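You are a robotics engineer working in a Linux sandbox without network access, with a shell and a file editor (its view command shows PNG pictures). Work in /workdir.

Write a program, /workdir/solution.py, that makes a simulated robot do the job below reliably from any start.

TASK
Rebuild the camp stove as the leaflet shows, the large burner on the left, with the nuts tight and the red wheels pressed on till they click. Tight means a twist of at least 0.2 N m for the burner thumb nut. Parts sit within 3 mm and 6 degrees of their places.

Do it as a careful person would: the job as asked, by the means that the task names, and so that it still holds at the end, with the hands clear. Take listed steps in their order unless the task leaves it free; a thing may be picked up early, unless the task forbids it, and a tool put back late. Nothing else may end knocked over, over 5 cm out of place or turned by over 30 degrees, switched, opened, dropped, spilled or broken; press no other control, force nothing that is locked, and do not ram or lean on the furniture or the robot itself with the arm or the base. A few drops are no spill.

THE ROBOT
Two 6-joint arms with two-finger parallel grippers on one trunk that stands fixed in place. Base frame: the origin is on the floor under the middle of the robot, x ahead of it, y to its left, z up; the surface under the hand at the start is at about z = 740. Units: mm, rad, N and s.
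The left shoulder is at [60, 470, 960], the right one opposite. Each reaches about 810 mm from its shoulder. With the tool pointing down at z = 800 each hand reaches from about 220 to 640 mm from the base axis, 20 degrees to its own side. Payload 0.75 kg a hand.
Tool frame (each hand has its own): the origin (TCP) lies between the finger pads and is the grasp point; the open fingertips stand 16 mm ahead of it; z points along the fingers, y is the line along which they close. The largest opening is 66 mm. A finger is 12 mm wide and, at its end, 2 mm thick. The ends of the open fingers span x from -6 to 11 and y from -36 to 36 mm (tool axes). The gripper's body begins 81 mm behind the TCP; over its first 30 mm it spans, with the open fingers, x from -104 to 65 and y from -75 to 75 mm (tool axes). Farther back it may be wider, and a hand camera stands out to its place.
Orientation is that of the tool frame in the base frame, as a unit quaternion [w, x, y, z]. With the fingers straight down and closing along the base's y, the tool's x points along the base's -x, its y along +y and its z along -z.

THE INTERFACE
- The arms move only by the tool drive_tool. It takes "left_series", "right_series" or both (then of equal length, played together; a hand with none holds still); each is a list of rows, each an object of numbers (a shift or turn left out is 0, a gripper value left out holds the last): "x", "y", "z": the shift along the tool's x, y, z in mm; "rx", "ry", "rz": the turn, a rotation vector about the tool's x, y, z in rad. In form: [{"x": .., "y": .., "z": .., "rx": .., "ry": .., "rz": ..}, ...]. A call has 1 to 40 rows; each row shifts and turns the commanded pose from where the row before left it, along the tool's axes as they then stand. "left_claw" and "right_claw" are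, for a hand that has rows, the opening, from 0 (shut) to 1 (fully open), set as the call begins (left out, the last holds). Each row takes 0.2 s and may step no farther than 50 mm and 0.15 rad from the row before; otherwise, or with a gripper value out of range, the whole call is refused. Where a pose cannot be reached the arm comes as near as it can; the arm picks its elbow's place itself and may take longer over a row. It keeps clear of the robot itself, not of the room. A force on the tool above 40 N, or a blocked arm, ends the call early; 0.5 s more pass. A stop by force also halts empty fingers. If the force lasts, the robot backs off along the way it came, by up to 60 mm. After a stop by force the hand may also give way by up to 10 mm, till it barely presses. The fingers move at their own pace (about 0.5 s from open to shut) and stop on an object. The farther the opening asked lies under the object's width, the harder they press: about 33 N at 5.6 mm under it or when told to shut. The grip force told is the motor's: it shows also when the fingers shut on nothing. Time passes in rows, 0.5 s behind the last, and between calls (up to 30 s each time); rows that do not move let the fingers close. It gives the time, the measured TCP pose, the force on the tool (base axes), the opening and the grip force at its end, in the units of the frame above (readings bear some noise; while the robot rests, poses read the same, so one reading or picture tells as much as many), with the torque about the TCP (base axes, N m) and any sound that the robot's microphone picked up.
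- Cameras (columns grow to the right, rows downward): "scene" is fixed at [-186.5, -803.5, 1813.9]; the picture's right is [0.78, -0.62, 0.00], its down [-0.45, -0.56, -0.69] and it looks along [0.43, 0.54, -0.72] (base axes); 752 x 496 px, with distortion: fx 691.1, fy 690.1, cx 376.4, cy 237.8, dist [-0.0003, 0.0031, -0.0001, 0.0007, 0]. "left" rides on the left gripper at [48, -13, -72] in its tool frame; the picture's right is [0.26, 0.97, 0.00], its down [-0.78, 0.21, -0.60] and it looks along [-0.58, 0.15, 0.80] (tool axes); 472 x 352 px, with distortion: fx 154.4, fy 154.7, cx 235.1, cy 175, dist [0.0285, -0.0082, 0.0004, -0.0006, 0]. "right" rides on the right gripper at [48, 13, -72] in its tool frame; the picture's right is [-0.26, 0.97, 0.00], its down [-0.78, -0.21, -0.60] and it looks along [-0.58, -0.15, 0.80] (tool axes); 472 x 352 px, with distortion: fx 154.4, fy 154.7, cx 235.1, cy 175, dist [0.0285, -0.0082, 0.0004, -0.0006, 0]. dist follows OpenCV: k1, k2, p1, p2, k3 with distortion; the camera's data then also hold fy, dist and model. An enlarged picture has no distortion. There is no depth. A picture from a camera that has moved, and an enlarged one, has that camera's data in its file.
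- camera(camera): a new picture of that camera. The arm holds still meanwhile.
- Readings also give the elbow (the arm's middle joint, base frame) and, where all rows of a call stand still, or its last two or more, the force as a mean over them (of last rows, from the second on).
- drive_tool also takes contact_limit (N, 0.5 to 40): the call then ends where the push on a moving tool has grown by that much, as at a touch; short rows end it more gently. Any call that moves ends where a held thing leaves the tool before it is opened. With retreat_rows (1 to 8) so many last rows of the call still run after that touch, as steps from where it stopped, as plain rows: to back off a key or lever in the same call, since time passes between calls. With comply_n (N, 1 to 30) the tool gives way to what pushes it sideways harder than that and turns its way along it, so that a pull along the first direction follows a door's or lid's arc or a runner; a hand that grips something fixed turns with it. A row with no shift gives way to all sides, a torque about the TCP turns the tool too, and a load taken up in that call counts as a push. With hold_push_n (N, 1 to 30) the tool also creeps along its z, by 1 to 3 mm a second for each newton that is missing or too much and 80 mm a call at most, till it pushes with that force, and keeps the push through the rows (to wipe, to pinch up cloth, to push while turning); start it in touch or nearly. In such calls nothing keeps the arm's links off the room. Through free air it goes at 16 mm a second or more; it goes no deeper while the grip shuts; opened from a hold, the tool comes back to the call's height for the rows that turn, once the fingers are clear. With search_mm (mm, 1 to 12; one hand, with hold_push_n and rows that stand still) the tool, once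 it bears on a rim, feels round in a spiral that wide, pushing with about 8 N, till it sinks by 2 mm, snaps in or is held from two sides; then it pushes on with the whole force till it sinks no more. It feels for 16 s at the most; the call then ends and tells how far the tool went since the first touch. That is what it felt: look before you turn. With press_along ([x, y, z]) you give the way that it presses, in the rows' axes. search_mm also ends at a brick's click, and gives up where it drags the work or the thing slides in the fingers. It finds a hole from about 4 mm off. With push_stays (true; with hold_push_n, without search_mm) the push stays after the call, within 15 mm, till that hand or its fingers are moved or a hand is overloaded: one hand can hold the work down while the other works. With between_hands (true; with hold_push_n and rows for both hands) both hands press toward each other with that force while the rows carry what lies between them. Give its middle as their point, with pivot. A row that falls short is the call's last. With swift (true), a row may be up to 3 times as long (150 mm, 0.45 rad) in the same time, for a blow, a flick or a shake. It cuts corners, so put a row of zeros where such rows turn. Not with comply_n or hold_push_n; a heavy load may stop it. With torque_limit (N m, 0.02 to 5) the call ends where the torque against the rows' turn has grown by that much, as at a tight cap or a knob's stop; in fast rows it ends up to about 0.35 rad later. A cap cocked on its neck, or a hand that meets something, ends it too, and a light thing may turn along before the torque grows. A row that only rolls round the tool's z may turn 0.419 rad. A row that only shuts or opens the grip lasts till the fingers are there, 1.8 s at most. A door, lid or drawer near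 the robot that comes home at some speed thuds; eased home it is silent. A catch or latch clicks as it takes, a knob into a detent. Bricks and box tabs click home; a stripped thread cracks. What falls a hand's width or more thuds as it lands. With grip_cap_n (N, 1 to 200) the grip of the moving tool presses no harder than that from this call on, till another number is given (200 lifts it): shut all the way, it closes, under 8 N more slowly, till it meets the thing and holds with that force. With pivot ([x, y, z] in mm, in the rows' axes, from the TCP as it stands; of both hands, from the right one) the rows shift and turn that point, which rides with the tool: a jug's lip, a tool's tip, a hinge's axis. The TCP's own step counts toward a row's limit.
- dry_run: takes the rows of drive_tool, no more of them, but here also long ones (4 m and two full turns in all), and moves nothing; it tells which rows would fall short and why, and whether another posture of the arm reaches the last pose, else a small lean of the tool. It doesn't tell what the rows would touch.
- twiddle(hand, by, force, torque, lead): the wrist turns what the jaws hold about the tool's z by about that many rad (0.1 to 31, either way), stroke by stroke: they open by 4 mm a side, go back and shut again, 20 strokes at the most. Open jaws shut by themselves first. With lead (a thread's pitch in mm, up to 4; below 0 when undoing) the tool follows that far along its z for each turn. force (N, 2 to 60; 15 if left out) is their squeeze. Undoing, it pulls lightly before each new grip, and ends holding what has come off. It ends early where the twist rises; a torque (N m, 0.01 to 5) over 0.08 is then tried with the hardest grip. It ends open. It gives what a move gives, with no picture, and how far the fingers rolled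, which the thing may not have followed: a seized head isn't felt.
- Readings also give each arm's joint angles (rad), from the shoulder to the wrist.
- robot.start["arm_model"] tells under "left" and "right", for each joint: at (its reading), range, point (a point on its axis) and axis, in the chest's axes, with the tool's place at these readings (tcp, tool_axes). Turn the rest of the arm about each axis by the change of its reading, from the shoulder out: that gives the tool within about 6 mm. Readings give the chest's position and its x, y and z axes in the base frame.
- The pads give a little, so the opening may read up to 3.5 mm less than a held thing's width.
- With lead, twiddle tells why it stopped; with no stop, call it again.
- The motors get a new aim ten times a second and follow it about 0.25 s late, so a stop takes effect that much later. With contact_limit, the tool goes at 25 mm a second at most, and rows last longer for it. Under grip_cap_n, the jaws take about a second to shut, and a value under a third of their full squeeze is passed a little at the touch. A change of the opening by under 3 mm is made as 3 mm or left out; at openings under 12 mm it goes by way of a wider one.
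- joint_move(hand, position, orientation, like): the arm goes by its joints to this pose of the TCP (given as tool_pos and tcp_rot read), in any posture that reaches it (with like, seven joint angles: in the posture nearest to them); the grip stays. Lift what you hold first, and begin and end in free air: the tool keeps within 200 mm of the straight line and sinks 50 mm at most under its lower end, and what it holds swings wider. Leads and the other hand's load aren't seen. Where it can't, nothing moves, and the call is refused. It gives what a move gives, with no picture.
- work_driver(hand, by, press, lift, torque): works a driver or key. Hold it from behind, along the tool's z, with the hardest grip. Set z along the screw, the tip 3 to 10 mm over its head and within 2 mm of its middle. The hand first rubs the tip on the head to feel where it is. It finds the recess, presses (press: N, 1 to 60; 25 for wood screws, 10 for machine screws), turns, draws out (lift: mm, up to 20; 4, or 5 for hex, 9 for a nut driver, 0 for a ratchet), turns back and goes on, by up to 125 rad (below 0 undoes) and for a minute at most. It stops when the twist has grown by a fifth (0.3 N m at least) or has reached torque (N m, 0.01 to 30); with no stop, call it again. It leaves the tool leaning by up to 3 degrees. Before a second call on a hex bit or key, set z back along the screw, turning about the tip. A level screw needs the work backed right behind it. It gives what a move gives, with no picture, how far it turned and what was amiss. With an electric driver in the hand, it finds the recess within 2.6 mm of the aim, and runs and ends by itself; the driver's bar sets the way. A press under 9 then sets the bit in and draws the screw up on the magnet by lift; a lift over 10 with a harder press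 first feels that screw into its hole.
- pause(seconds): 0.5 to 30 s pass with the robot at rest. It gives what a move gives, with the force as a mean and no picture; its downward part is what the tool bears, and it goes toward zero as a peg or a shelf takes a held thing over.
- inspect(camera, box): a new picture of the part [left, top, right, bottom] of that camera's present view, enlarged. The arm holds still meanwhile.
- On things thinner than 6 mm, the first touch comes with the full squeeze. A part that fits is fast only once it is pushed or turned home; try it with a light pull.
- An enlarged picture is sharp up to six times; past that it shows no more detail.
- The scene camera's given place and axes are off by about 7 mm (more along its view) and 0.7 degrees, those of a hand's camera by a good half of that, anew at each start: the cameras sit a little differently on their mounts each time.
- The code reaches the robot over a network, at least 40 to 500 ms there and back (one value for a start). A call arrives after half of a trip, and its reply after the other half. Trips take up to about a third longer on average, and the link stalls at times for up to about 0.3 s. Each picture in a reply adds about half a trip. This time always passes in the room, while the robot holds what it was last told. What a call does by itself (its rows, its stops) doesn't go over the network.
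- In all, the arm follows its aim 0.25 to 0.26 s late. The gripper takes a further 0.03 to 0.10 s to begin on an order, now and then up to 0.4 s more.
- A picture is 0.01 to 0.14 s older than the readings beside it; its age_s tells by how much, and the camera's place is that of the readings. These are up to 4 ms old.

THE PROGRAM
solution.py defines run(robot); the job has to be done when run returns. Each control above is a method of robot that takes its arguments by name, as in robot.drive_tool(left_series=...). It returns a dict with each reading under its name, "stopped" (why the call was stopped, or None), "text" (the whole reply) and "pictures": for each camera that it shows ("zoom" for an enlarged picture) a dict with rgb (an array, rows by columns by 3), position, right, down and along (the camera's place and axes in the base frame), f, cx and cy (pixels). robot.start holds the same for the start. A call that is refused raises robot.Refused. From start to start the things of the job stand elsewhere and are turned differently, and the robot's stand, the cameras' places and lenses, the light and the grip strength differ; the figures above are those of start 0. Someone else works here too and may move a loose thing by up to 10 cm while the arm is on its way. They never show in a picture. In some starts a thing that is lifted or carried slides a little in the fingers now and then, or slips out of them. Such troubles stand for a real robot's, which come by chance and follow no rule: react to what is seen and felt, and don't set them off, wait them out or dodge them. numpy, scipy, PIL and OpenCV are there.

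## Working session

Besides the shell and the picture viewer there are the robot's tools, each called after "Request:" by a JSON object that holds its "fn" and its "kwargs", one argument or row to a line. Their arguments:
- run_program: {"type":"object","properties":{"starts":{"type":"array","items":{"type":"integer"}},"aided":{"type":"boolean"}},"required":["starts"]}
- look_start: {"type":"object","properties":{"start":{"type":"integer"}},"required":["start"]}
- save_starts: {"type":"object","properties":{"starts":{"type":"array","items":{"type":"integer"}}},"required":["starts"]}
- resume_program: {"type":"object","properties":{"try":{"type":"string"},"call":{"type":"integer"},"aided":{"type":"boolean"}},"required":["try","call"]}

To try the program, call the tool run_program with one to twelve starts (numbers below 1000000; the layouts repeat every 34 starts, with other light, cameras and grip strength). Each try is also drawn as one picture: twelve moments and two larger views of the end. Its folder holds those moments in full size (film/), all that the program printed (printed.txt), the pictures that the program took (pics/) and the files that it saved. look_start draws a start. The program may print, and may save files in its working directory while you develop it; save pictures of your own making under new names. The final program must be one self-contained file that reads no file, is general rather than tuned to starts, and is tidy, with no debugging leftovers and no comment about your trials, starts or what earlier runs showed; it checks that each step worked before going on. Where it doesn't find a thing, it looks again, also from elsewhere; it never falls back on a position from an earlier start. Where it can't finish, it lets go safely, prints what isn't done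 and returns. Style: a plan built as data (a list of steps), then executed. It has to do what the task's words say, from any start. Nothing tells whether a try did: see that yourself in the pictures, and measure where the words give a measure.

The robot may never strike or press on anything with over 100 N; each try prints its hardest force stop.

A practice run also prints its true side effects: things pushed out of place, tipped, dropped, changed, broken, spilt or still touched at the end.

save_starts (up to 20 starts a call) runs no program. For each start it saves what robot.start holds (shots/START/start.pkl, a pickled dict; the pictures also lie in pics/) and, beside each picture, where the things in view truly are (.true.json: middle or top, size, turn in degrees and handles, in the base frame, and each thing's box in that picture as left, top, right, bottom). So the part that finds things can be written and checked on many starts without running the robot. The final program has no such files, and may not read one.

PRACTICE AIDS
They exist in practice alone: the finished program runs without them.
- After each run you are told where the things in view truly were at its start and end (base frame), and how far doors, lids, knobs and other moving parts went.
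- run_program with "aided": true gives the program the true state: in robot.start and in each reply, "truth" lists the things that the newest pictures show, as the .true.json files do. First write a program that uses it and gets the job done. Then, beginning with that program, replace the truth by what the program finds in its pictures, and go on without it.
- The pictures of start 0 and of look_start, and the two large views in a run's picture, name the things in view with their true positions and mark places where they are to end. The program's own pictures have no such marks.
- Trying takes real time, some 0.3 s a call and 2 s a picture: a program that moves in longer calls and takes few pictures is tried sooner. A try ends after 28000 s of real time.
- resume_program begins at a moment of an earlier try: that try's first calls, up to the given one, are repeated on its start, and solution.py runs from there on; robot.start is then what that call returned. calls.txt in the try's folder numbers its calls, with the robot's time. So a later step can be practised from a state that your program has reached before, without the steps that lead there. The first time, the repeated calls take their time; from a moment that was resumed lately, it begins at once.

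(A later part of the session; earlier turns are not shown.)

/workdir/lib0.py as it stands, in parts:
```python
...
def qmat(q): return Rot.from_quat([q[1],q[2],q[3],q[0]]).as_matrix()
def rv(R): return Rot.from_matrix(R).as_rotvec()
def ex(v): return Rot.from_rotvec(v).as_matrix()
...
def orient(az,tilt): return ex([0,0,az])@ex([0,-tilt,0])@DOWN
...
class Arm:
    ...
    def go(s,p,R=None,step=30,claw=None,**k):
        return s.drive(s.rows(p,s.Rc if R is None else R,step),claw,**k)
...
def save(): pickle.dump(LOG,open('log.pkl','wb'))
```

View /tmp/a.png

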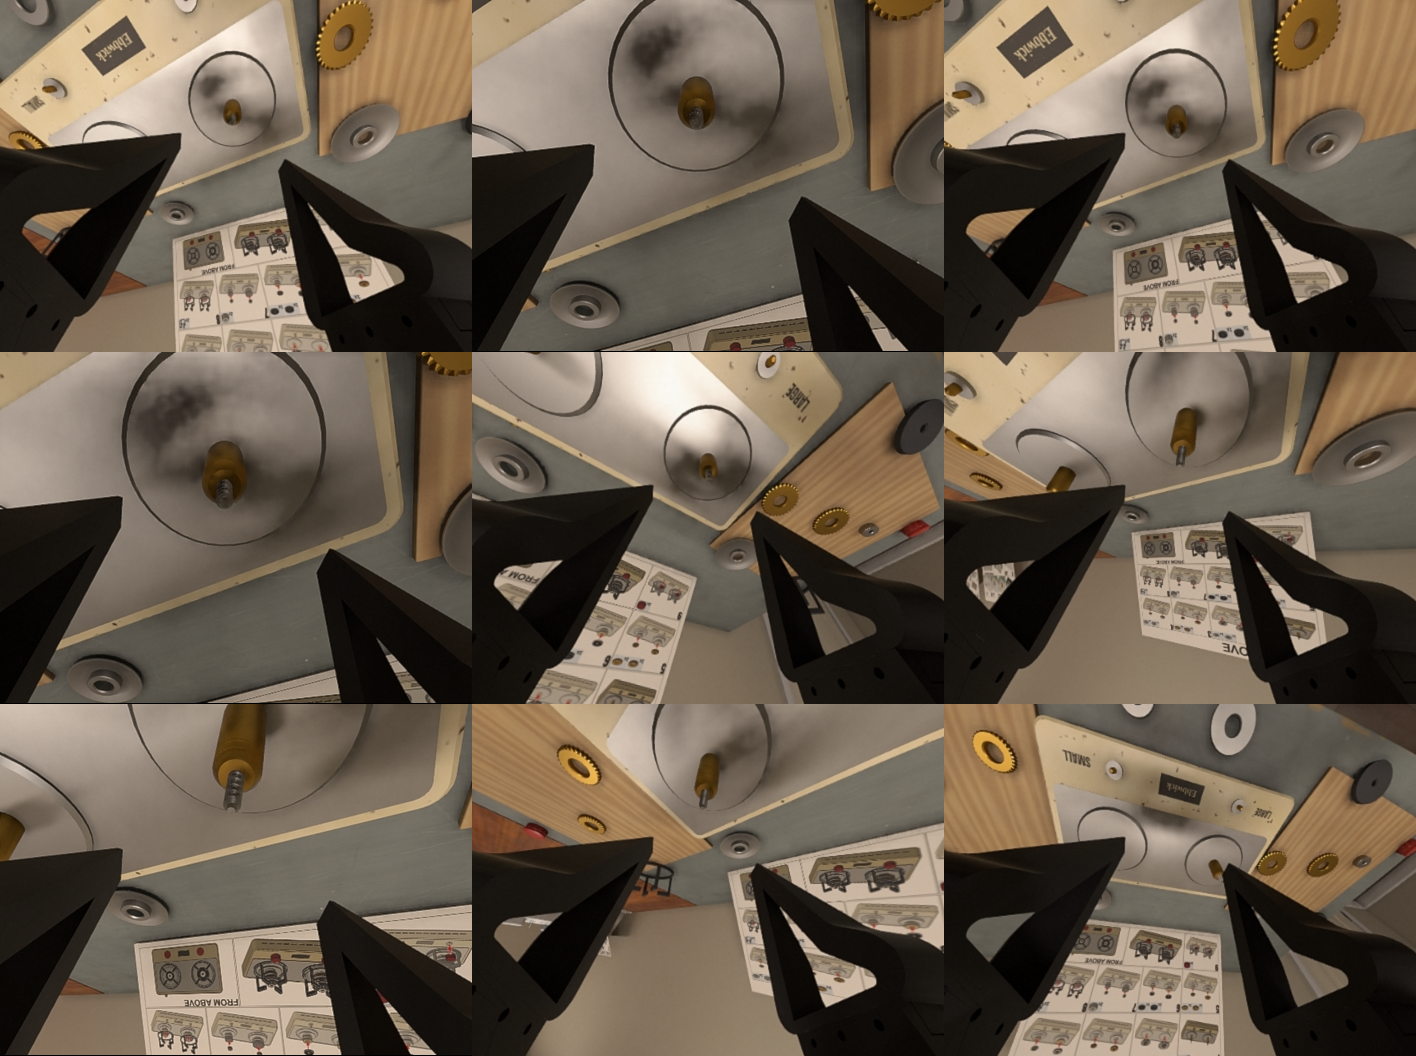

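View /tmp/b.png

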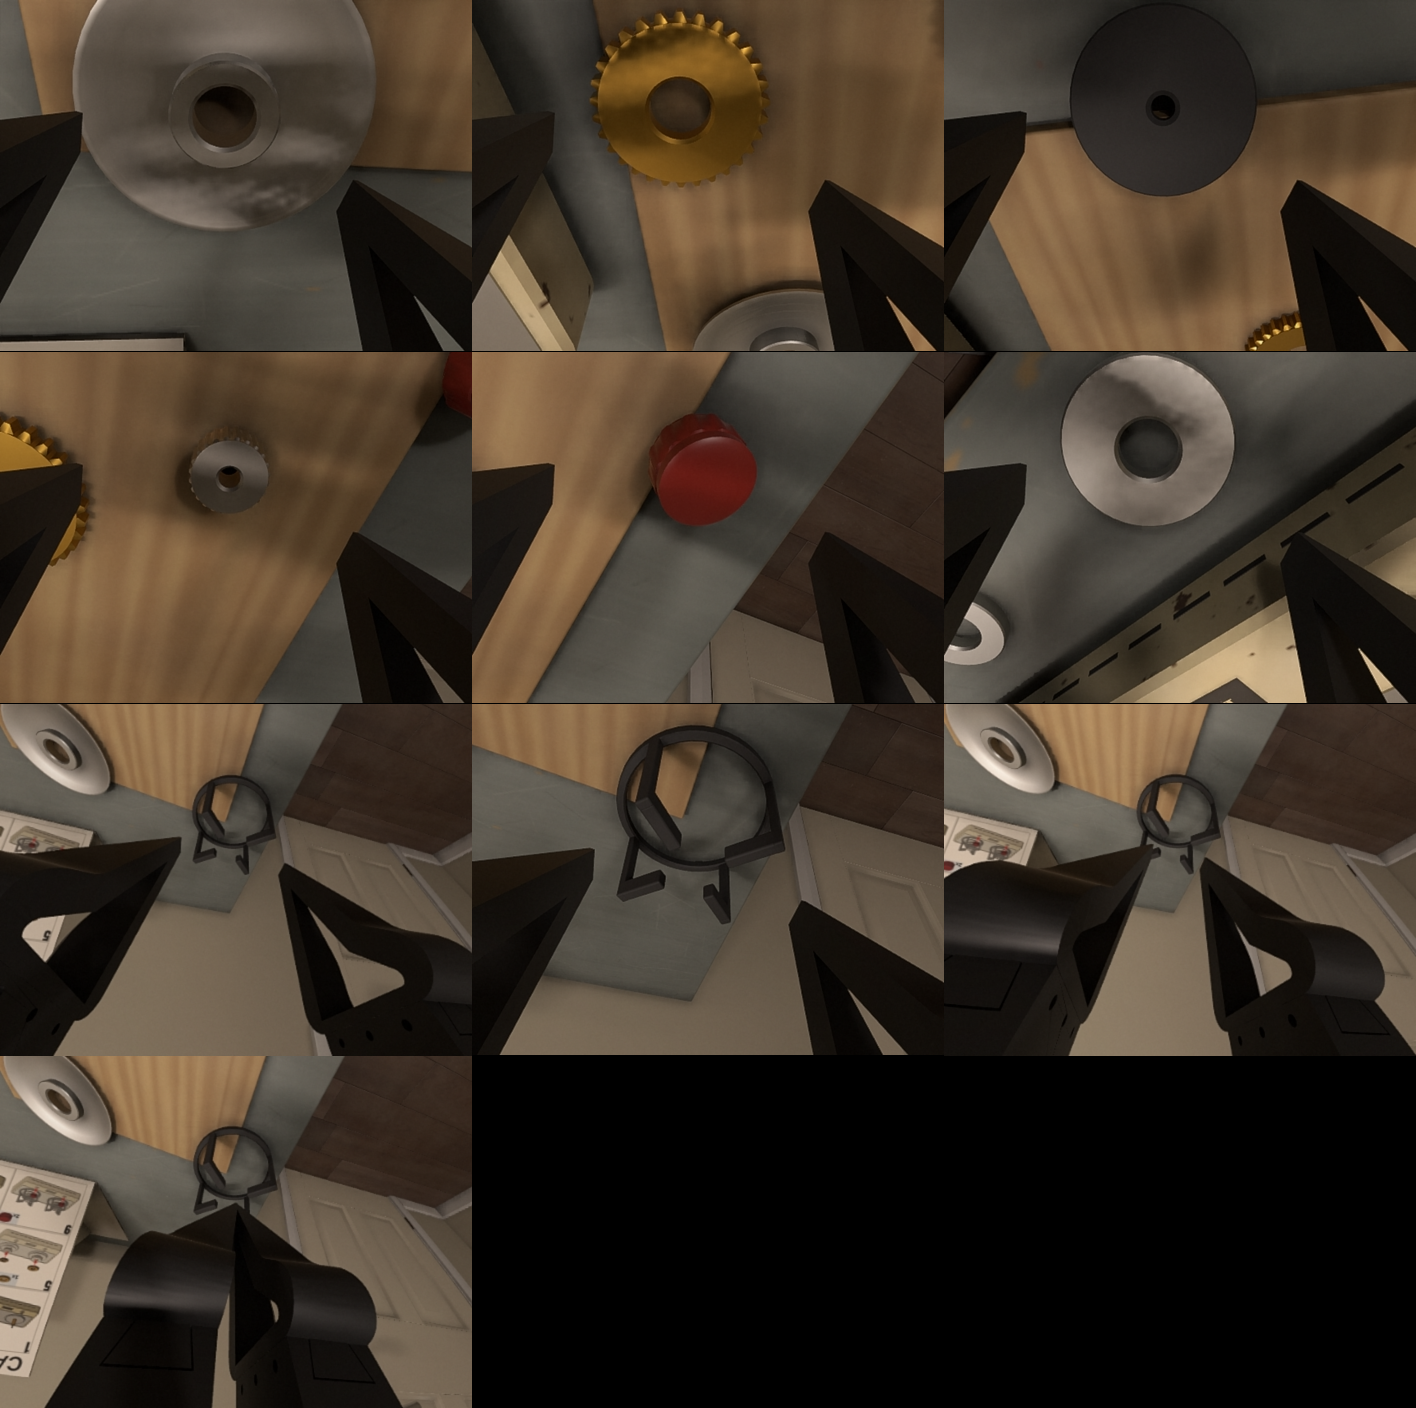

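```bash
cd /workdir; cat > kin.py <<'E'
import numpy as np,pickle
from lib0 import *
J6=[0,1,3,4,5,6]
class Kin:
    def __init__(s,start,side):
        m=start['arm_model'][side];s.at=np.array(m['at'])[J6];C=np.array(start['chest axes']).T;o=np.array(start['chest position'])
        C=np.eye(3);o=np.array([0,0,960.])
        s.pt=np.array(m['point'])[J6]@C.T+o;s.ax=np.array(m['axis'])[J6]@C.T;s.ax/=np.linalg.norm(s.ax,axis=1)[:,None]
        s.tcp=C@np.array(m['tcp'])+o;s.R0=Rot.from_matrix(C@np.array(m['tool_axes']).T).as_matrix()
    def fk(s,q,jac=False):
        R=np.eye(3);t=np.zeros(3);A=[];P=[]
        for i in range(6):
            A.append(R@s.ax[i]);P.append(R@s.pt[i]+t)
            E=ex(s.ax[i]*(q[i]-s.at[i]));t=t+R@(s.pt[i]-E@s.pt[i]);R=R@E
        p=R@s.tcp+t
        if jac: return p,R@s.R0,np.array([np.r_[np.cross(a,p-c),a] for a,c in zip(A,P)]).T
        return p,R@s.R0
    def ik(s,p,R,q):
        q=np.array(q,float)
        for i in range(30):
            p1,R1,J=s.fk(q,True);e=np.r_[p-p1,rv(R@R1.T)];d=np.linalg.solve(J,e);q+=d*min(1,0.3/abs(d).max())
            if abs(d).max()<1e-8:break
        return q
E
python3 - <<'E'
from kin import *
np.set_printoptions(suppress=True,linewidth=200,precision=1)
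S=pickle.load(open('shots/0/start.pkl','rb'));K=Kin(S,'left')
L=pickle.load(open('runs/005_start0/log.pkl','rb'))
qo=K.at;qco=K.at
for l in L:
    if l[0]=='move' and l[1]=='left':
        r=l[4];q=np.array(r['left_joint angles'])[J6];qc=K.ik(l[2],l[3],q);p,R=K.fk(q)
        qr=K.ik(np.array(r['left_tool_pos']),qmat(r['left_tcp_rot']),q)
        print('dcmd',((qc-qco)*1000).round().astype(int),'dq',((q-qo)*1000).round().astype(int),'q-qc',((q-qc)*1000).round().astype(int),'fk-read',p-r['left_tool_pos'])
        qo=q;qco=qc
E
```

```text
dcmd [ -43  464 -390    0  -85 -714] dq [ -40  452 -379    0  -81 -706] q-qc [  3 -12  11   0   4   8] fk-read [-0.5  0.1 -0.3]
dcmd [0 0 0 0 0 0] dq [ 0  2 -5  0  0  0] q-qc [  3 -10   6   0   4   8] fk-read [-0.3  0.2  0.1]
dcmd [0 0 0 0 0 0] dq [ 0  2 -2  0  0 -7] q-qc [ 3 -8  4  0  4  1] fk-read [-0.1 -0.1 -0.3]
dcmd [0 0 0 0 0 0] dq [0 0 0 0 0 0] q-qc [ 3 -8  4  0  4  1] fk-read [-0.3  0.  -0.4]
dcmd [-1  3 -6  0  3 -1] dq [-2  0 -2  0  0 -3] q-qc [  2 -11   8   0   1  -1] fk-read [0.3 0.2 0.4]
dcmd [-1  3 -6  0  3 -1] dq [ 0  7 -9  0  2  0] q-qc [ 3 -8  5  0  1  0] fk-read [-0.1 -0.4 -0. ]
dcmd [-1  3 -6  0  3 -1] dq [ -2   5 -12   0   5  -2] q-qc [ 2 -6 -1  0  3  0] fk-read [0.3 0.  0.4]
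dcmd [-1  3 -6  0  3 -1] dq [ 0  4 -2  0  0  0] q-qc [ 4 -6  3  0  0  1] fk-read [-0.1 -0.2 -0.5]
dcmd [-1  3 -6  0  3 -1] dq [-3  1 -5  0  2 -4] q-qc [ 2 -8  4  0  0 -2] fk-read [0.1 0.1 0.7]
dcmd [-1  3 -6  0  3 -1] dq [ 0  2 -3  0  3  0] q-qc [  3 -10   7   0   0  -1] fk-read [-0.2 -0.  -0.2]
dcmd [-1  4 -6  0  3 -1] dq [ 0  5 -9  0  4 -1] q-qc [ 4 -8  4  0  1 -1] fk-read [-0.3 -0.4  0.1]
dcmd [-1  4 -6  0  3 -1] dq [-2  2 -2  0  0  0] q-qc [  3 -10   8   0  -1   0] fk-read [0.1 0.1 0.3]
dcmd [ 1 -4  6  0 -3  1] dq [ 0  2 -5  0  1 -2] q-qc [ 2 -4 -3  0  2 -3] fk-read [ 0.1 -0.2  0.3]
dcmd [ 1 -4  6  0 -3  1] dq [0 0 0 0 0 0] q-qc [ 1 -1 -9  0  5 -4] fk-read [-0.  -0.2  0.4]
dcmd [ 1 -3  6  0 -3  1] dq [0 0 0 0 0 0] q-qc [  0   3 -15   0   8  -5] fk-read [ 0.1 -0.3  0.6]
dcmd [ 1 -3  6  0 -3  1] dq [0 2 9 0 0 0] q-qc [ -1   8 -12   0  10  -6] fk-read [-0.4 -0.2 -0.9]
dcmd [ 1 -3  6  0 -3  1] dq [ 0  0  3  0 -1  0] q-qc [ -3  12 -15   0  12  -7] fk-read [-0.3  0.  -0.8]
dcmd [ 1 -3  6  0 -3  1] dq [ 0  0 12  0 -7  2] q-qc [-4 15 -9  0  8 -7] fk-read [ 0.3  0.5 -0.3]
dcmd [ 1 -3  6  0 -3  1] dq [2 0 4 0 0 1] q-qc [ -3  19 -11   0  10  -7] fk-read [-0.1  0.3 -0.7]
dcmd [ 1 -3  6  0 -3  1] dq [ 1 -2  5  0 -2  2] q-qc [ -3  20 -12   0  11  -6] fk-read [0.2 0.5 0. ]
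dcmd [ 1 -3  6  0 -3  1] dq [ 2  0  7  0 -4  2] q-qc [ -2  23 -11   0   9  -5] fk-read [ 0.1 -0.2 -0.1]
dcmd [ 1 -3  6  0 -2  1] dq [ 2  0  7  0 -1  2] q-qc [ -2  27 -10   0  11  -4] fk-read [-0.5 -0.1 -0.2]
dcmd [ 1 -3  6  0 -2  1] dq [ 0  0  0  0 -2  0] q-qc [ -3  30 -16   0  11  -6] fk-read [ 0.  -0.3 -0.2]
dcmd [ 1 -3  6  0 -2  1] dq [ 0  0  5  0 -4  0] q-qc [ -4  33 -16   0  10  -7] fk-read [-0.  -0.2 -0.5]
dcmd [ 0  0 -3  0  3  0] dq [ 0 -2  0  0  0  0] q-qc [ -4  32 -14   0   7  -7] fk-read [ 0.1 -0.2  0.7]
dcmd [ 0  0 -3  0  3  0] dq [0 0 2 0 0 0] q-qc [-4 32 -9  0  3 -7] fk-read [-0.   0.1 -0. ]
dcmd [ 0  0 -3  0  3  0] dq [2 0 0 0 0 1] q-qc [-2 33 -7  0  0 -6] fk-read [-0.2 -0.4 -0. ]
dcmd [ 0  0 -3  0  3  0] dq [0 0 0 0 2 0] q-qc [-2 33 -4  0 -1 -6] fk-read [-0.2 -0.4 -0.3]
dcmd [ 0  0 -3  0  3  0] dq [ 0 -2  0  0  4  0] q-qc [-2 32 -1  0  0 -6] fk-read [-0.5 -0.1  0.4]
dcmd [ 0  0 -3  0  3  0] dq [0 0 0 0 3 0] q-qc [-2 32  1  0  0 -6] fk-read [-0.4 -0.3 -0.2]
dcmd [ 0  0 -3  0  3  0] dq [ 0  0 -2  0  0  0] q-qc [-2 32  2  0 -3 -6] fk-read [-0.1 -0.5 -0.2]
dcmd [ 0  0 -3  0  3  0] dq [ 0 -1  0  0  5  0] q-qc [-2 32  5  0 -1 -6] fk-read [-0.  -0.2 -0. ]
dcmd [ 0  0  3  0 -3  0] dq [ 0  0 -1  0  0  0] q-qc [-2 31  1  0  2 -6] fk-read [ 0.1 -0.2 -0.2]
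dcmd [ 0  0  3  0 -3  0] dq [0 0 0 0 0 0] q-qc [-2 31 -2  0  5 -6] fk-read [-0.   0.2 -0.6]
dcmd [ 0  0  3  0 -3  0] dq [0 0 0 0 0 0] q-qc [-2 31 -4  0  8 -6] fk-read [-0.   0.3 -0.9]
dcmd [ 0  0  3  0 -3  0] dq [ 0 -2  0  0 -5  0] q-qc [-2 28 -7  0  6 -6] fk-read [ 0.1  0.2 -0. ]
dcmd [ 0  0  3  0 -3  0] dq [ 0  0  3  0 -2  0] q-qc [-2 28 -7  0  7 -6] fk-read [-0.   0.2 -0.4]
dcmd [ 0  0  3  0 -3  0] dq [ 0  0  0  0 -1  0] q-qc [-2 27 -9  0  9 -6] fk-read [ 0.2  0.  -0.3]
dcmd [ 0  0  3  0 -3  0] dq [ 0  0  0  0 -2  0] q-qc [ -2  27 -12   0  11  -6] fk-read [ 0.2  0.1 -0.4]
dcmd [ 0  0  3  0 -3  0] dq [ 0 -2  4  0 -5  0] q-qc [ -2  24 -10   0   9  -6] fk-read [0.  0.  0.4]
dcmd [ 0  0  3  0 -3  0] dq [ 0  0  3  0 -2  0] q-qc [ -2  24 -10   0  10  -6] fk-read [-0.1  0.3  0.2]
dcmd [ 0  0  3  0 -3  0] dq [ 0  0  0  0 -4  0] q-qc [ -2  23 -12   0   9  -6] fk-read [0.2 0.1 0.1]
dcmd [ 0  0  2  0 -3  0] dq [ 0  0  4  0 -3  0] q-qc [ -2  23 -11   0   9  -6] fk-read [0.3 0.1 0. ]
dcmd [ 0  1  2  0 -3  0] dq [ 0  0  5  0 -5  0] q-qc [-2 22 -8  0  6 -6] fk-read [ 0.2  0.1 -0.6]
dcmd [ -5  38  56   0 -93  -5] dq [  0  11  52   0 -93   0] q-qc [  3  -4 -12   0   7  -1] fk-read [ 0.  -0.1 -0.4]
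dcmd [  0  30  49   0 -79   0] dq [  0  31  44   0 -73   0] q-qc [  3  -3 -17   0  13  -1] fk-read [-0.3 -0.1 -0.3]
dcmd [  -3 -206  363    0 -157   -3] dq [  -4 -169  361    0 -157   -5] q-qc [  2  34 -20   0  13  -3] fk-read [-0.3  0.2 -0. ]
dcmd [   3  176 -412    1  236 1003] dq [  -2  134 -387    0  220 1000] q-qc [-3 -8  6 -1 -3 -6] fk-read [ 0.7  0.4 -0.1]
dcmd [    0     0     0    -1     0 -2000] dq [    2     5    -9     2     8 -1990] q-qc [-1 -3 -3  3  5  4] fk-read [-0.1 -0.6  0. ]
dcmd [   0 -282  568    1 -785 1000] dq [  -2 -253  565    3 -783  990] q-qc [-3 26 -6  5  7 -6] fk-read [-0.   0.1  0.4]
dcmd [ 194  358 -621    4  263   -7] dq [ 196  318 -589   -8  242    5] q-qc [ -1 -14  26  -7 -14   6] fk-read [-0.5 -0.2 -0.6]
dcmd [  0  34  41   0 -75   0] dq [  0  42  10   1 -59  -5] q-qc [-1 -6 -5 -6  3  2] fk-read [-0.1  0.1 -0.3]
dcmd [  13  -86 -231   -3  817  886] dq [  19  -44 -227   -5  817  881] q-qc [ 5 37 -1 -8  3 -3] fk-read [-0.3 -0.1  0.3]
dcmd [-582  127   37   -1 -164 -878] dq [-586   86   40   14 -163 -871] q-qc [ 1 -4  1  7  3  4] fk-read [-0.1 -0.1 -0.7]
dcmd [   0   93   98    0 -191    0] dq [   0   99   74    2 -179   -3] q-qc [  1   2 -23   9  16   1] fk-read [-0.4 -0.5 -0.5]
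dcmd [  0 -93 -98   0 191   0] dq [ -2 -47 -86   0 179  -2] q-qc [ -1  48 -11   9   3  -1] fk-read [-0.  -0.   0.2]
dcmd [ 146 -405  712    0 -307    0] dq [ 136 -419  705   -2 -300   -7] q-qc [-11  34 -17   7  10  -8] fk-read [0.2 0.2 0.5]
dcmd [   0  142   70    0 -212    0] dq [   4   98   75    0 -207    0] q-qc [ -7 -11 -12   7  16  -8] fk-read [ 0.  -0.4  0.2]
dcmd [   0 -142  -70    0  212    0] dq [  1 -98 -57   0 195   0] q-qc [-6 34  1  7 -2 -8] fk-read [ 0.2  0.3 -0.2]
dcmd [  32 -492  688    0 -197    0] dq [  37 -504  677   -4 -192   14] q-qc [ -1  21 -11   3   3   6] fk-read [-0.3  0.2 -0.4]
dcmd [   0  235   85    0 -320    0] dq [   3  195   89    0 -312    2] q-qc [  2 -18  -6   3  11   8] fk-read [ 0.1  0.2 -0.1]
dcmd [   0 -235  -85    0  320    0] dq [   0 -201  -70   -1  302    0] q-qc [ 2 15  8  2 -7  8] fk-read [ 0.   0.4 -0.1]
dcmd [-448  237 -300    0   63    0] dq [-446  206 -295    8   66  -23] q-qc [  4 -16  14  10  -4 -15] fk-read [ 0.3 -0.2  0.4]
dcmd [   0  183   73    0 -256    0] dq [  -2  182   58    6 -243    0] q-qc [  2 -16  -1  16   8 -15] fk-read [-0.1 -0.3 -0.4]
dcmd [   0 -183  -73    0  256    0] dq [   0 -148  -56    0  238    2] q-qc [  2  18  16  16  -9 -13] fk-read [ 0.2 -0.4 -0. ]
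dcmd [-224 -119  160    0  -40    0] dq [-218 -119  139    0  -25    5] q-qc [ 8 19 -5 16  6 -8] fk-read [-0.1 -0.2 -0.4]
dcmd [   0  207   78    0 -285    0] dq [  -5  174   75    0 -276   -5] q-qc [  3 -14  -8  16  15 -13] fk-read [ 0.7 -0.1  0.1]
dcmd [   0 -207  -78    0  285    0] dq [   0 -171  -55    0  261    7] q-qc [ 3 22 15 16 -9 -6] fk-read [-0.3 -0.3 -0. ]
dcmd [1184  341 -494    0  153    0] dq [1176  311 -503  -14  162   10] q-qc [-5 -8  6  2  0  4] fk-read [-0.5 -0.2 -0. ]
dcmd [   0  147   70    0 -217    0] dq [   0  150   49   -5 -208   -5] q-qc [ -5  -5 -14  -3   8  -1] fk-read [ 0.3  0.  -0.2]
dcmd [   0 -147  -70    0  217    0] dq [   0 -117  -44    0  199    0] q-qc [-5 25 11 -3 -9 -1] fk-read [ 0.1 -0.3  0.2]
dcmd [-1070    34   -95    33  -237  -102] dq [-1065     2   -96    48  -227  -115] q-qc [  0  -7  10  12   1 -14] fk-read [ 0.3 -0.4 -0.2]
dcmd [0 0 0 0 0 0] dq [-2  2 -5  4  2  2] q-qc [ -2  -5   5  16   3 -12] fk-read [0.3 0.1 0.3]
dcmd [0 0 0 0 0 0] dq [-1  0  0  7  0 -7] q-qc [ -3  -5   5  23   3 -19] fk-read [ 0.1 -0.4  0.3]
```

View /workdir/runs/004_start0/pics/011_zoom.png

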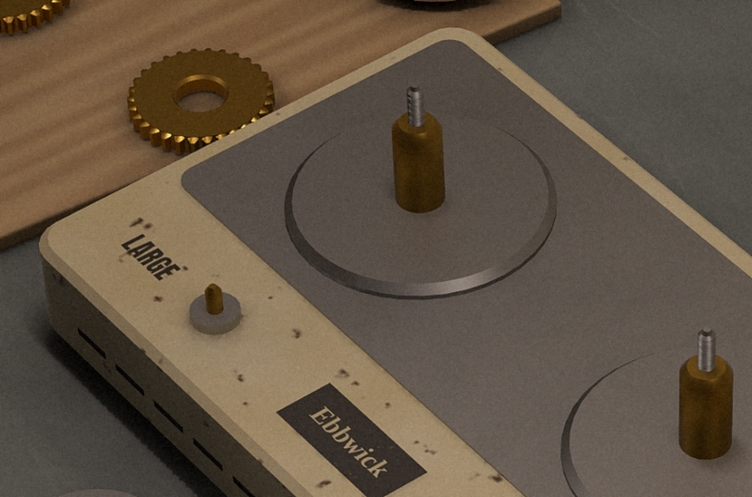

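```bash
cd /workdir; cat > exp.py <<'E'
def run(robot):
    L=Arm(robot,'left');R=Arm(robot,'right')
    R.go([300,-420,1000])
    def shots(A,pts):
        for b in pts:
            A.pic(b)
    def around(A,P,size):
        pic=A.pic()
        for p in P:
            d=np.array(p)-pic['position'];z=d@pic['along'];u=pic['cx']+pic['f']*(d@pic['right'])/z;v=pic['cy']+pic['f']*(d@pic['down'])/z
            h=size*pic['f']/z
            b=[max(0,u-h),max(0,v-h*.75),min(471,u+h),min(351,v+h*.75)]
            if b[2]-b[0]>20 and b[3]-b[1]>20: A.pic(b)
    az=np.arctan2(146-470,468-60)
    L.go([400,146,1000],orient(0,0.7))
    L.go([350,146,880],orient(0,0.7));around(L,[[468,146,815],[376,146,790]],60)
    L.go([400,68,950],orient(0,0));L.go([520,68,1000],orient(0,0.1));around(L,[[448,68,785]],200)
    L.go([440,200,900],orient(az,0.3));L.go([440,170,865],orient(az,0.6));around(L,[[468,146,820]],45)
    L.go([355,165,860],orient(az,0.6));L.go([355,165,830],orient(az,0.6));around(L,[[376,146,795]],30)
    L.go([355,165,900],orient(az,0.6))
    # the hands look at each other
    L.go([400,120,1000],orient(0,0))
    R.go([380,-120,1000],orient(1.4,1.0));R.pic();R.pic([100,0,380,210])
    L.go([400,120,1000],orient(-1.5,0));R.pic([100,0,380,210])
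    L.go([400,120,1000],orient(1.5,0));R.pic([100,0,380,210])
    r=robot.inspect(camera='scene',box=[250,40,420,190])
    L.go([400,120,1000],orient(0.9,0));r=robot.inspect(camera='scene',box=[250,40,420,190])
    R.go([300,-420,1000],orient(0,0))
    L.go([400,120,1000],orient(-0.67,0));r=robot.inspect(camera='scene',box=[250,40,420,190])
    L.go([400,120,1000],orient(-0.67,1.0));r=robot.inspect(camera='scene',box=[250,40,420,190])
    L.go([400,120,1000],orient(-2.24,0.0));r=robot.inspect(camera='scene',box=[250,40,420,190])
    L.go([600,100,950],orient(-0.2,0.7));L.pic();L.pic([130,20,340,180])
    R.go([560,-350,900],orient(0.3,0.3));around(R,[[615,-314,779]],100)
    R.go([620,-314,880],orient(0.3,0.1));around(R,[[615,-314,779]],100)
    R.go([520,-350,850],orient(0.3,0.7));around(R,[[615,-314,779]],100)
    R.go([590,-90,880],orient(0.6,0.7));R.go([590,-90,830],orient(0.6,0.7));around(R,[[629,-63,746]],60)
    save()
E
cat lib0.py exp.py > solution.py
```

```text
(no output)
```

Request:
{"fn": "run_program", "kwargs": {
  "starts": [0],
  "aided": true
}}

```text
start 0: the program ran to its end; ended at 71 s after 53 calls; force stops 0; side effects: none; picture: runs/006_start0/film.png
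truly, at the start (base frame, mm): stove body middle [448.0, 68.0, 792.0], turned -89.0 degrees; large burner dish middle [588.0, 309.0, 754.0], turned -85.0 degrees; large ribbed ring middle [455.0, 283.0, 752.0], turned 72.0 degrees; large plain ring middle [295.0, 115.0, 744.0], turned 5.0 degrees; large ribbed ring middle [435.0, 390.0, 752.0], turned -95.0 degrees; large burner plate middle [296.0, 349.0, 751.0], turned -150.0 degrees; pan support middle [617.0, 507.0, 778.0], turned 84.0 degrees; small burner dish middle [629.0, -63.0, 746.0], turned 120.0 degrees; small ribbed ring middle [397.0, -161.0, 752.0], turned -149.0 degrees; small plain ring middle [298.0, -2.0, 744.0], turned 169.0 degrees; small ribbed ring middle [445.0, -262.0, 752.0], turned 88.0 degrees; small burner plate middle [277.0, -378.0, 744.0], turned -149.0 degrees; pan support middle [615.0, -314.0, 779.0], turned 153.0 degrees; burner thumb nut middle [407.0, 461.0, 754.0], turned -52.0 degrees; gas control wheel middle [359.0, 530.0, 753.0], turned 15.0 degrees; burner thumb nut middle [491.0, -390.0, 746.0], turned -100.0 degrees
truly, at the end (base frame, mm): stove body middle [448.0, 68.0, 792.0], turned -89.0 degrees; large burner dish middle [588.0, 309.0, 754.0], turned -85.0 degrees; large ribbed ring middle [455.0, 283.0, 752.0], turned 72.0 degrees; large plain ring middle [295.0, 115.0, 744.0], turned 5.0 degrees; large ribbed ring middle [435.0, 390.0, 752.0], turned -95.0 degrees; large burner plate middle [296.0, 349.0, 751.0], turned -150.0 degrees; pan support middle [617.0, 507.0, 778.0], turned 84.0 degrees; small burner dish middle [629.0, -63.0, 746.0], turned 120.0 degrees; small plain ring middle [298.0, -2.0, 744.0], turned 169.0 degrees; small ribbed ring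 middle [445.0, -262.0, 752.0], turned 88.0 degrees; small burner plate middle [277.0, -378.0, 744.0], turned -149.0 degrees; pan support middle [615.0, -314.0, 779.0], turned 153.0 degrees; burner thumb nut middle [407.0, 461.0, 754.0], turned -52.0 degrees; gas control wheel middle [359.0, 530.0, 753.0], turned 15.0 degrees; burner thumb nut middle [491.0, -390.0, 746.0], turned -100.0 degrees; gas control wheel middle [390.0, -403.0, 748.0], turned 21.0 degrees
```

```bash
cd /workdir; cat > sheet.py <<'E'
import pickle,cv2,numpy as np
def sheet(ims,cols,out,labels=None):
    h=max(i.shape[0] for i in ims);w=max(i.shape[1] for i in ims)
    W=np.zeros((h*((len(ims)+cols-1)//cols),w*cols,3),np.uint8)
    for k,i in enumerate(ims):
        W[(k//cols)*h:(k//cols)*h+i.shape[0],(k%cols)*w:(k%cols)*w+i.shape[1]]=i
        if labels is not None: cv2.putText(W,str(labels[k]),((k%cols)*w+3,(k//cols)*h+14),0,0.5,(0,255,0),1)
    cv2.imwrite(out,W[:,:,::-1])
def pics(run): return [l for l in pickle.load(open(f'/workdir/runs/{run}/log.pkl','rb')) if l[0]=='pic']
E
python3 - <<'E'
from sheet import *
P=pics('006_start0');print(len(P))
ix=[1,2,4,6,8,10,11,12,14,16,18,20,22]
ix=[i for i in ix if i<len(P)]
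sheet([P[i][3]['rgb'] for i in ix],4,'/tmp/a.png',ix)
import glob
from PIL import Image
F=[f for f in sorted(glob.glob('runs/006_start0/pics/*zoom.png')) if Image.open(f).width==752]
sheet([np.clip((np.array(Image.open(f).convert('RGB'))/255.)**0.6*255,0,255).astype(np.uint8)[:,100:700] for f in F],3,'/tmp/b.png')
E
```

```text
23
```

View /tmp/a.png

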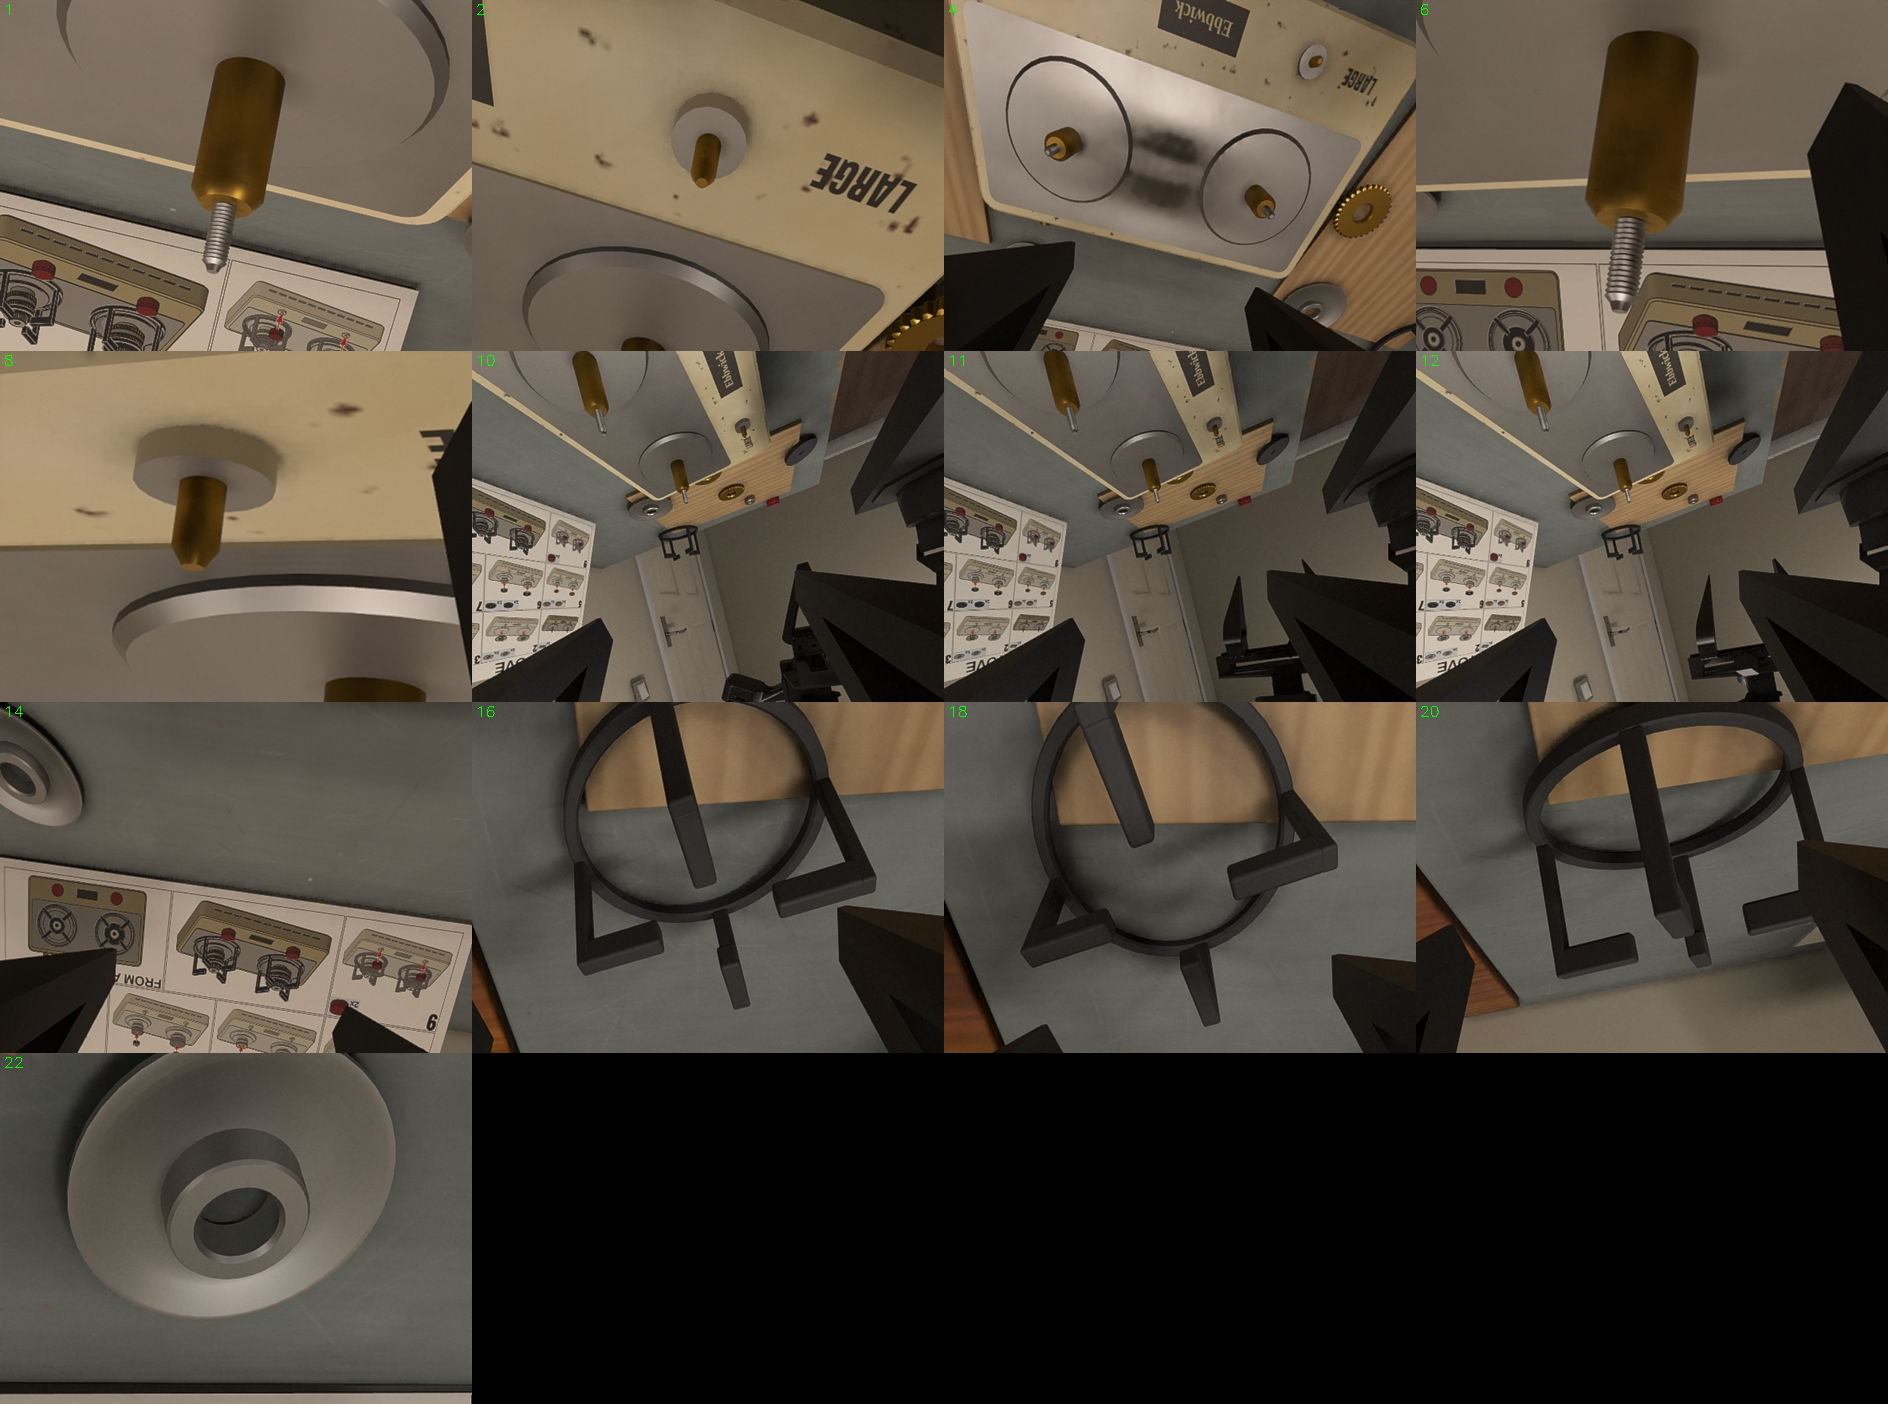

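View /tmp/b.png

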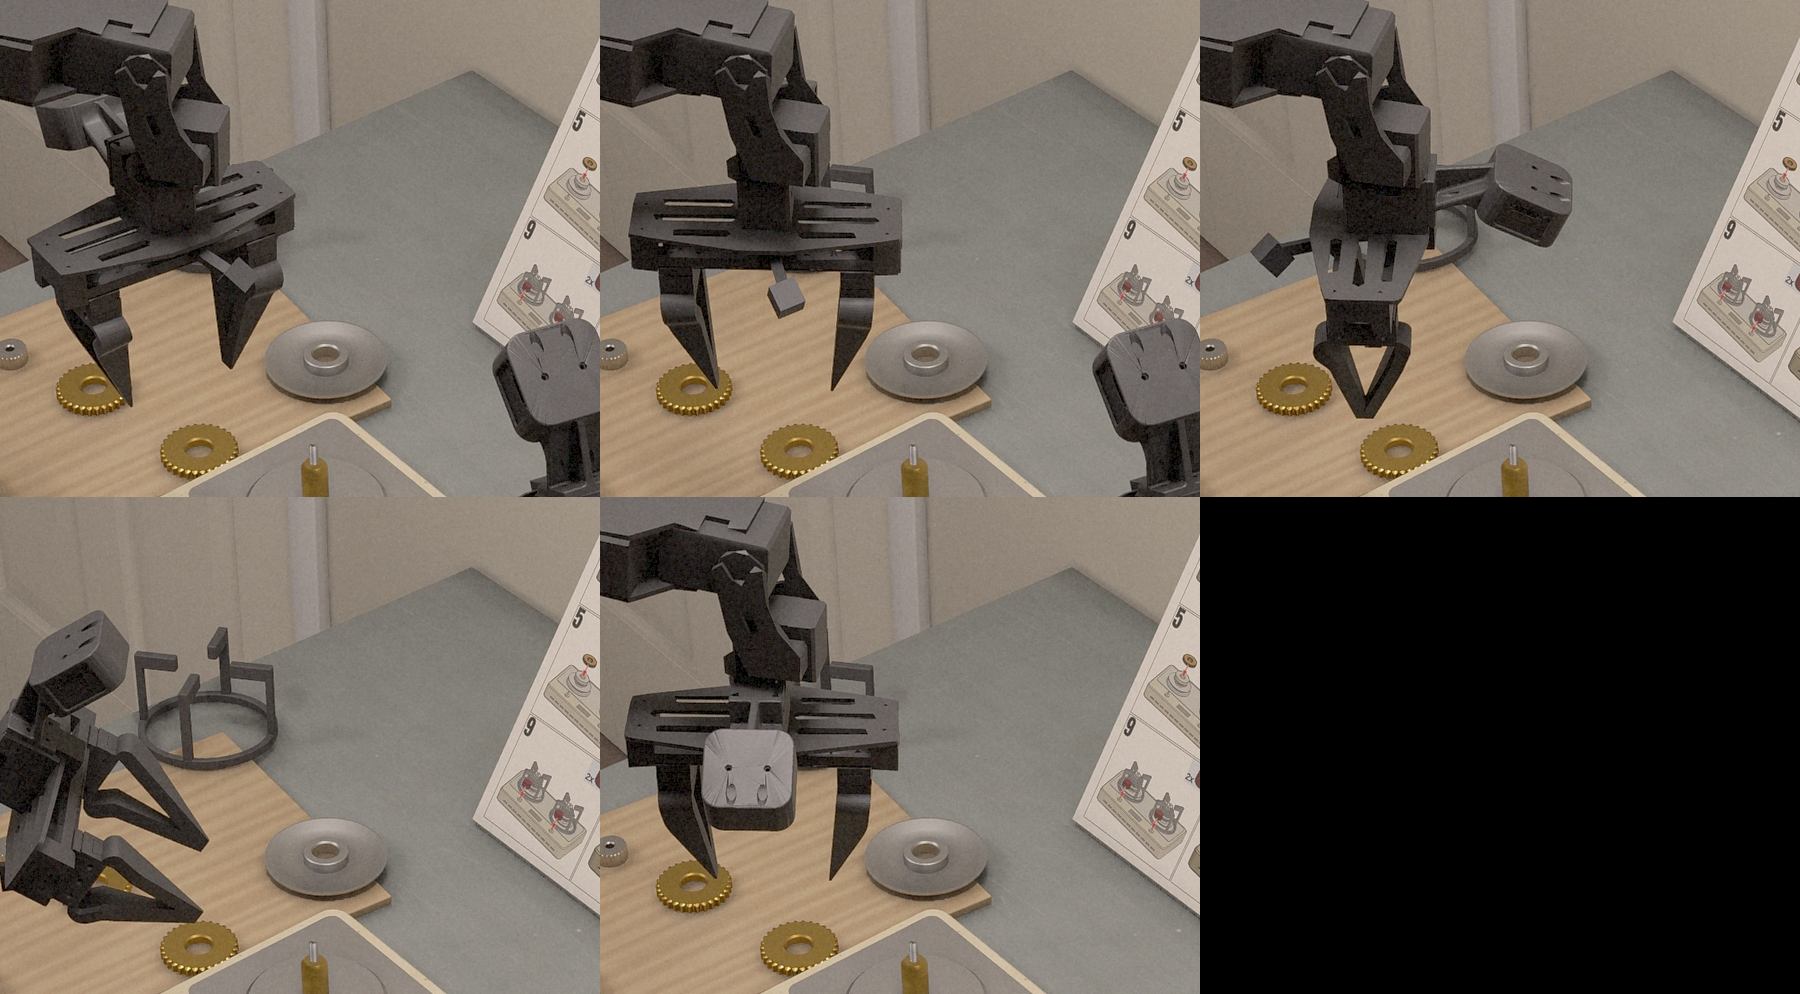

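```bash
cd /workdir; python3 - <<'E'
from sheet import *
import json
from PIL import Image
def load(f):
    d=json.load(open(f.replace('.png','.json')));d={k:(np.array(v) if isinstance(v,list) else v) for k,v in d.items()};d['rgb']=np.array(Image.open(f).convert('RGB'));return d
P=pics('006_start0')
# stove: homography from deck pictures
pic=load('runs/004_start0/pics/009_zoom.png')
def ray(pic,u,v): return pic['along']+pic['right']*(u-pic['cx'])/pic['f']+pic['down']*(v-pic['cy'])/pic['f']
def onz(pic,u,v,z):
    r=ray(pic,u,v);return pic['position']+r*(z-pic['position'][2])/r[2]
def proj(pic,X):
    d=X-pic['position'];z=d@pic['along'];return np.stack([pic['cx']+pic['f']*(d@pic['right'])/z,pic['cy']+pic['f']*(d@pic['down'])/z],-1)
a=np.radians(-89);ex_=np.array([np.cos(a),np.sin(a),0]);ey=np.array([-np.sin(a),np.cos(a),0])
pl=onz(pic,1059-752,160,790);ps=onz(pic,1235-752,311,790);print(pl,ps,np.linalg.norm(pl-ps))
o=(pl+ps)/2;o[2]=785
ex_=(ps-pl)/np.linalg.norm(ps-pl);ey=np.cross([0,0,1],ex_)
k=3
gx,gy=np.meshgrid(np.arange(-180,180,1/k),np.arange(110,-150,-1/k))
uv=proj(pic,o+gx[...,None]*ex_+gy[...,None]*ey).astype(np.float32)
im=cv2.remap(pic['rgb'],uv[...,0],uv[...,1],cv2.INTER_CUBIC);im=np.clip(im*1.5,0,255).astype(np.uint8)
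for x in range(-180,180,20): cv2.line(im,((x+180)*k,0),((x+180)*k,12),(0,255,0));cv2.putText(im,str(x),((x+180)*k,24),0,0.4,(0,255,0))
for y in range(-140,110,20): cv2.line(im,(0,(110-y)*k),(12,(110-y)*k),(0,255,0));cv2.putText(im,str(y),(14,(110-y)*k),0,0.4,(0,255,0))
# leaflet
lp=load('runs/004_start0/pics/008_zoom.png')
H=cv2.getPerspectiveTransform(np.float32([[322,103],[538,255],[450,413],[243,256]]),np.float32([[50,50],[690,50],[690,450],[50,450]]))
w=cv2.warpPerspective(lp['rgb'],H,(740,500));w=np.clip(w*1.5,0,255).astype(np.uint8)
W=np.zeros((780,1080+740,3),np.uint8);W[:,:1080]=im;W[:500,1080:]=w
cv2.imwrite('/tmp/a.png',W[:,:,::-1])
for u,v,n in [(1059-752,160,'L'),(1235-752,311,'S')]:
    b=onz(pic,u,v,790);print([ (h,proj(pic,b+[0,0,h]).round()) for h in (30,35,40,50,55,60)])
E
```

```text
[466.20420975 122.0434668  790.        ] [468.02843041 -35.57052517 790.        ] 157.62454835861945
[(30, array([306., 121.])), (35, array([305., 114.])), (40, array([305., 108.])), (50, array([304.,  94.])), (55, array([304.,  87.])), (60, array([304.,  81.]))]
[(30, array([484., 272.])), (35, array([484., 265.])), (40, array([484., 258.])), (50, array([485., 245.])), (55, array([485., 238.])), (60, array([485., 231.]))]
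```

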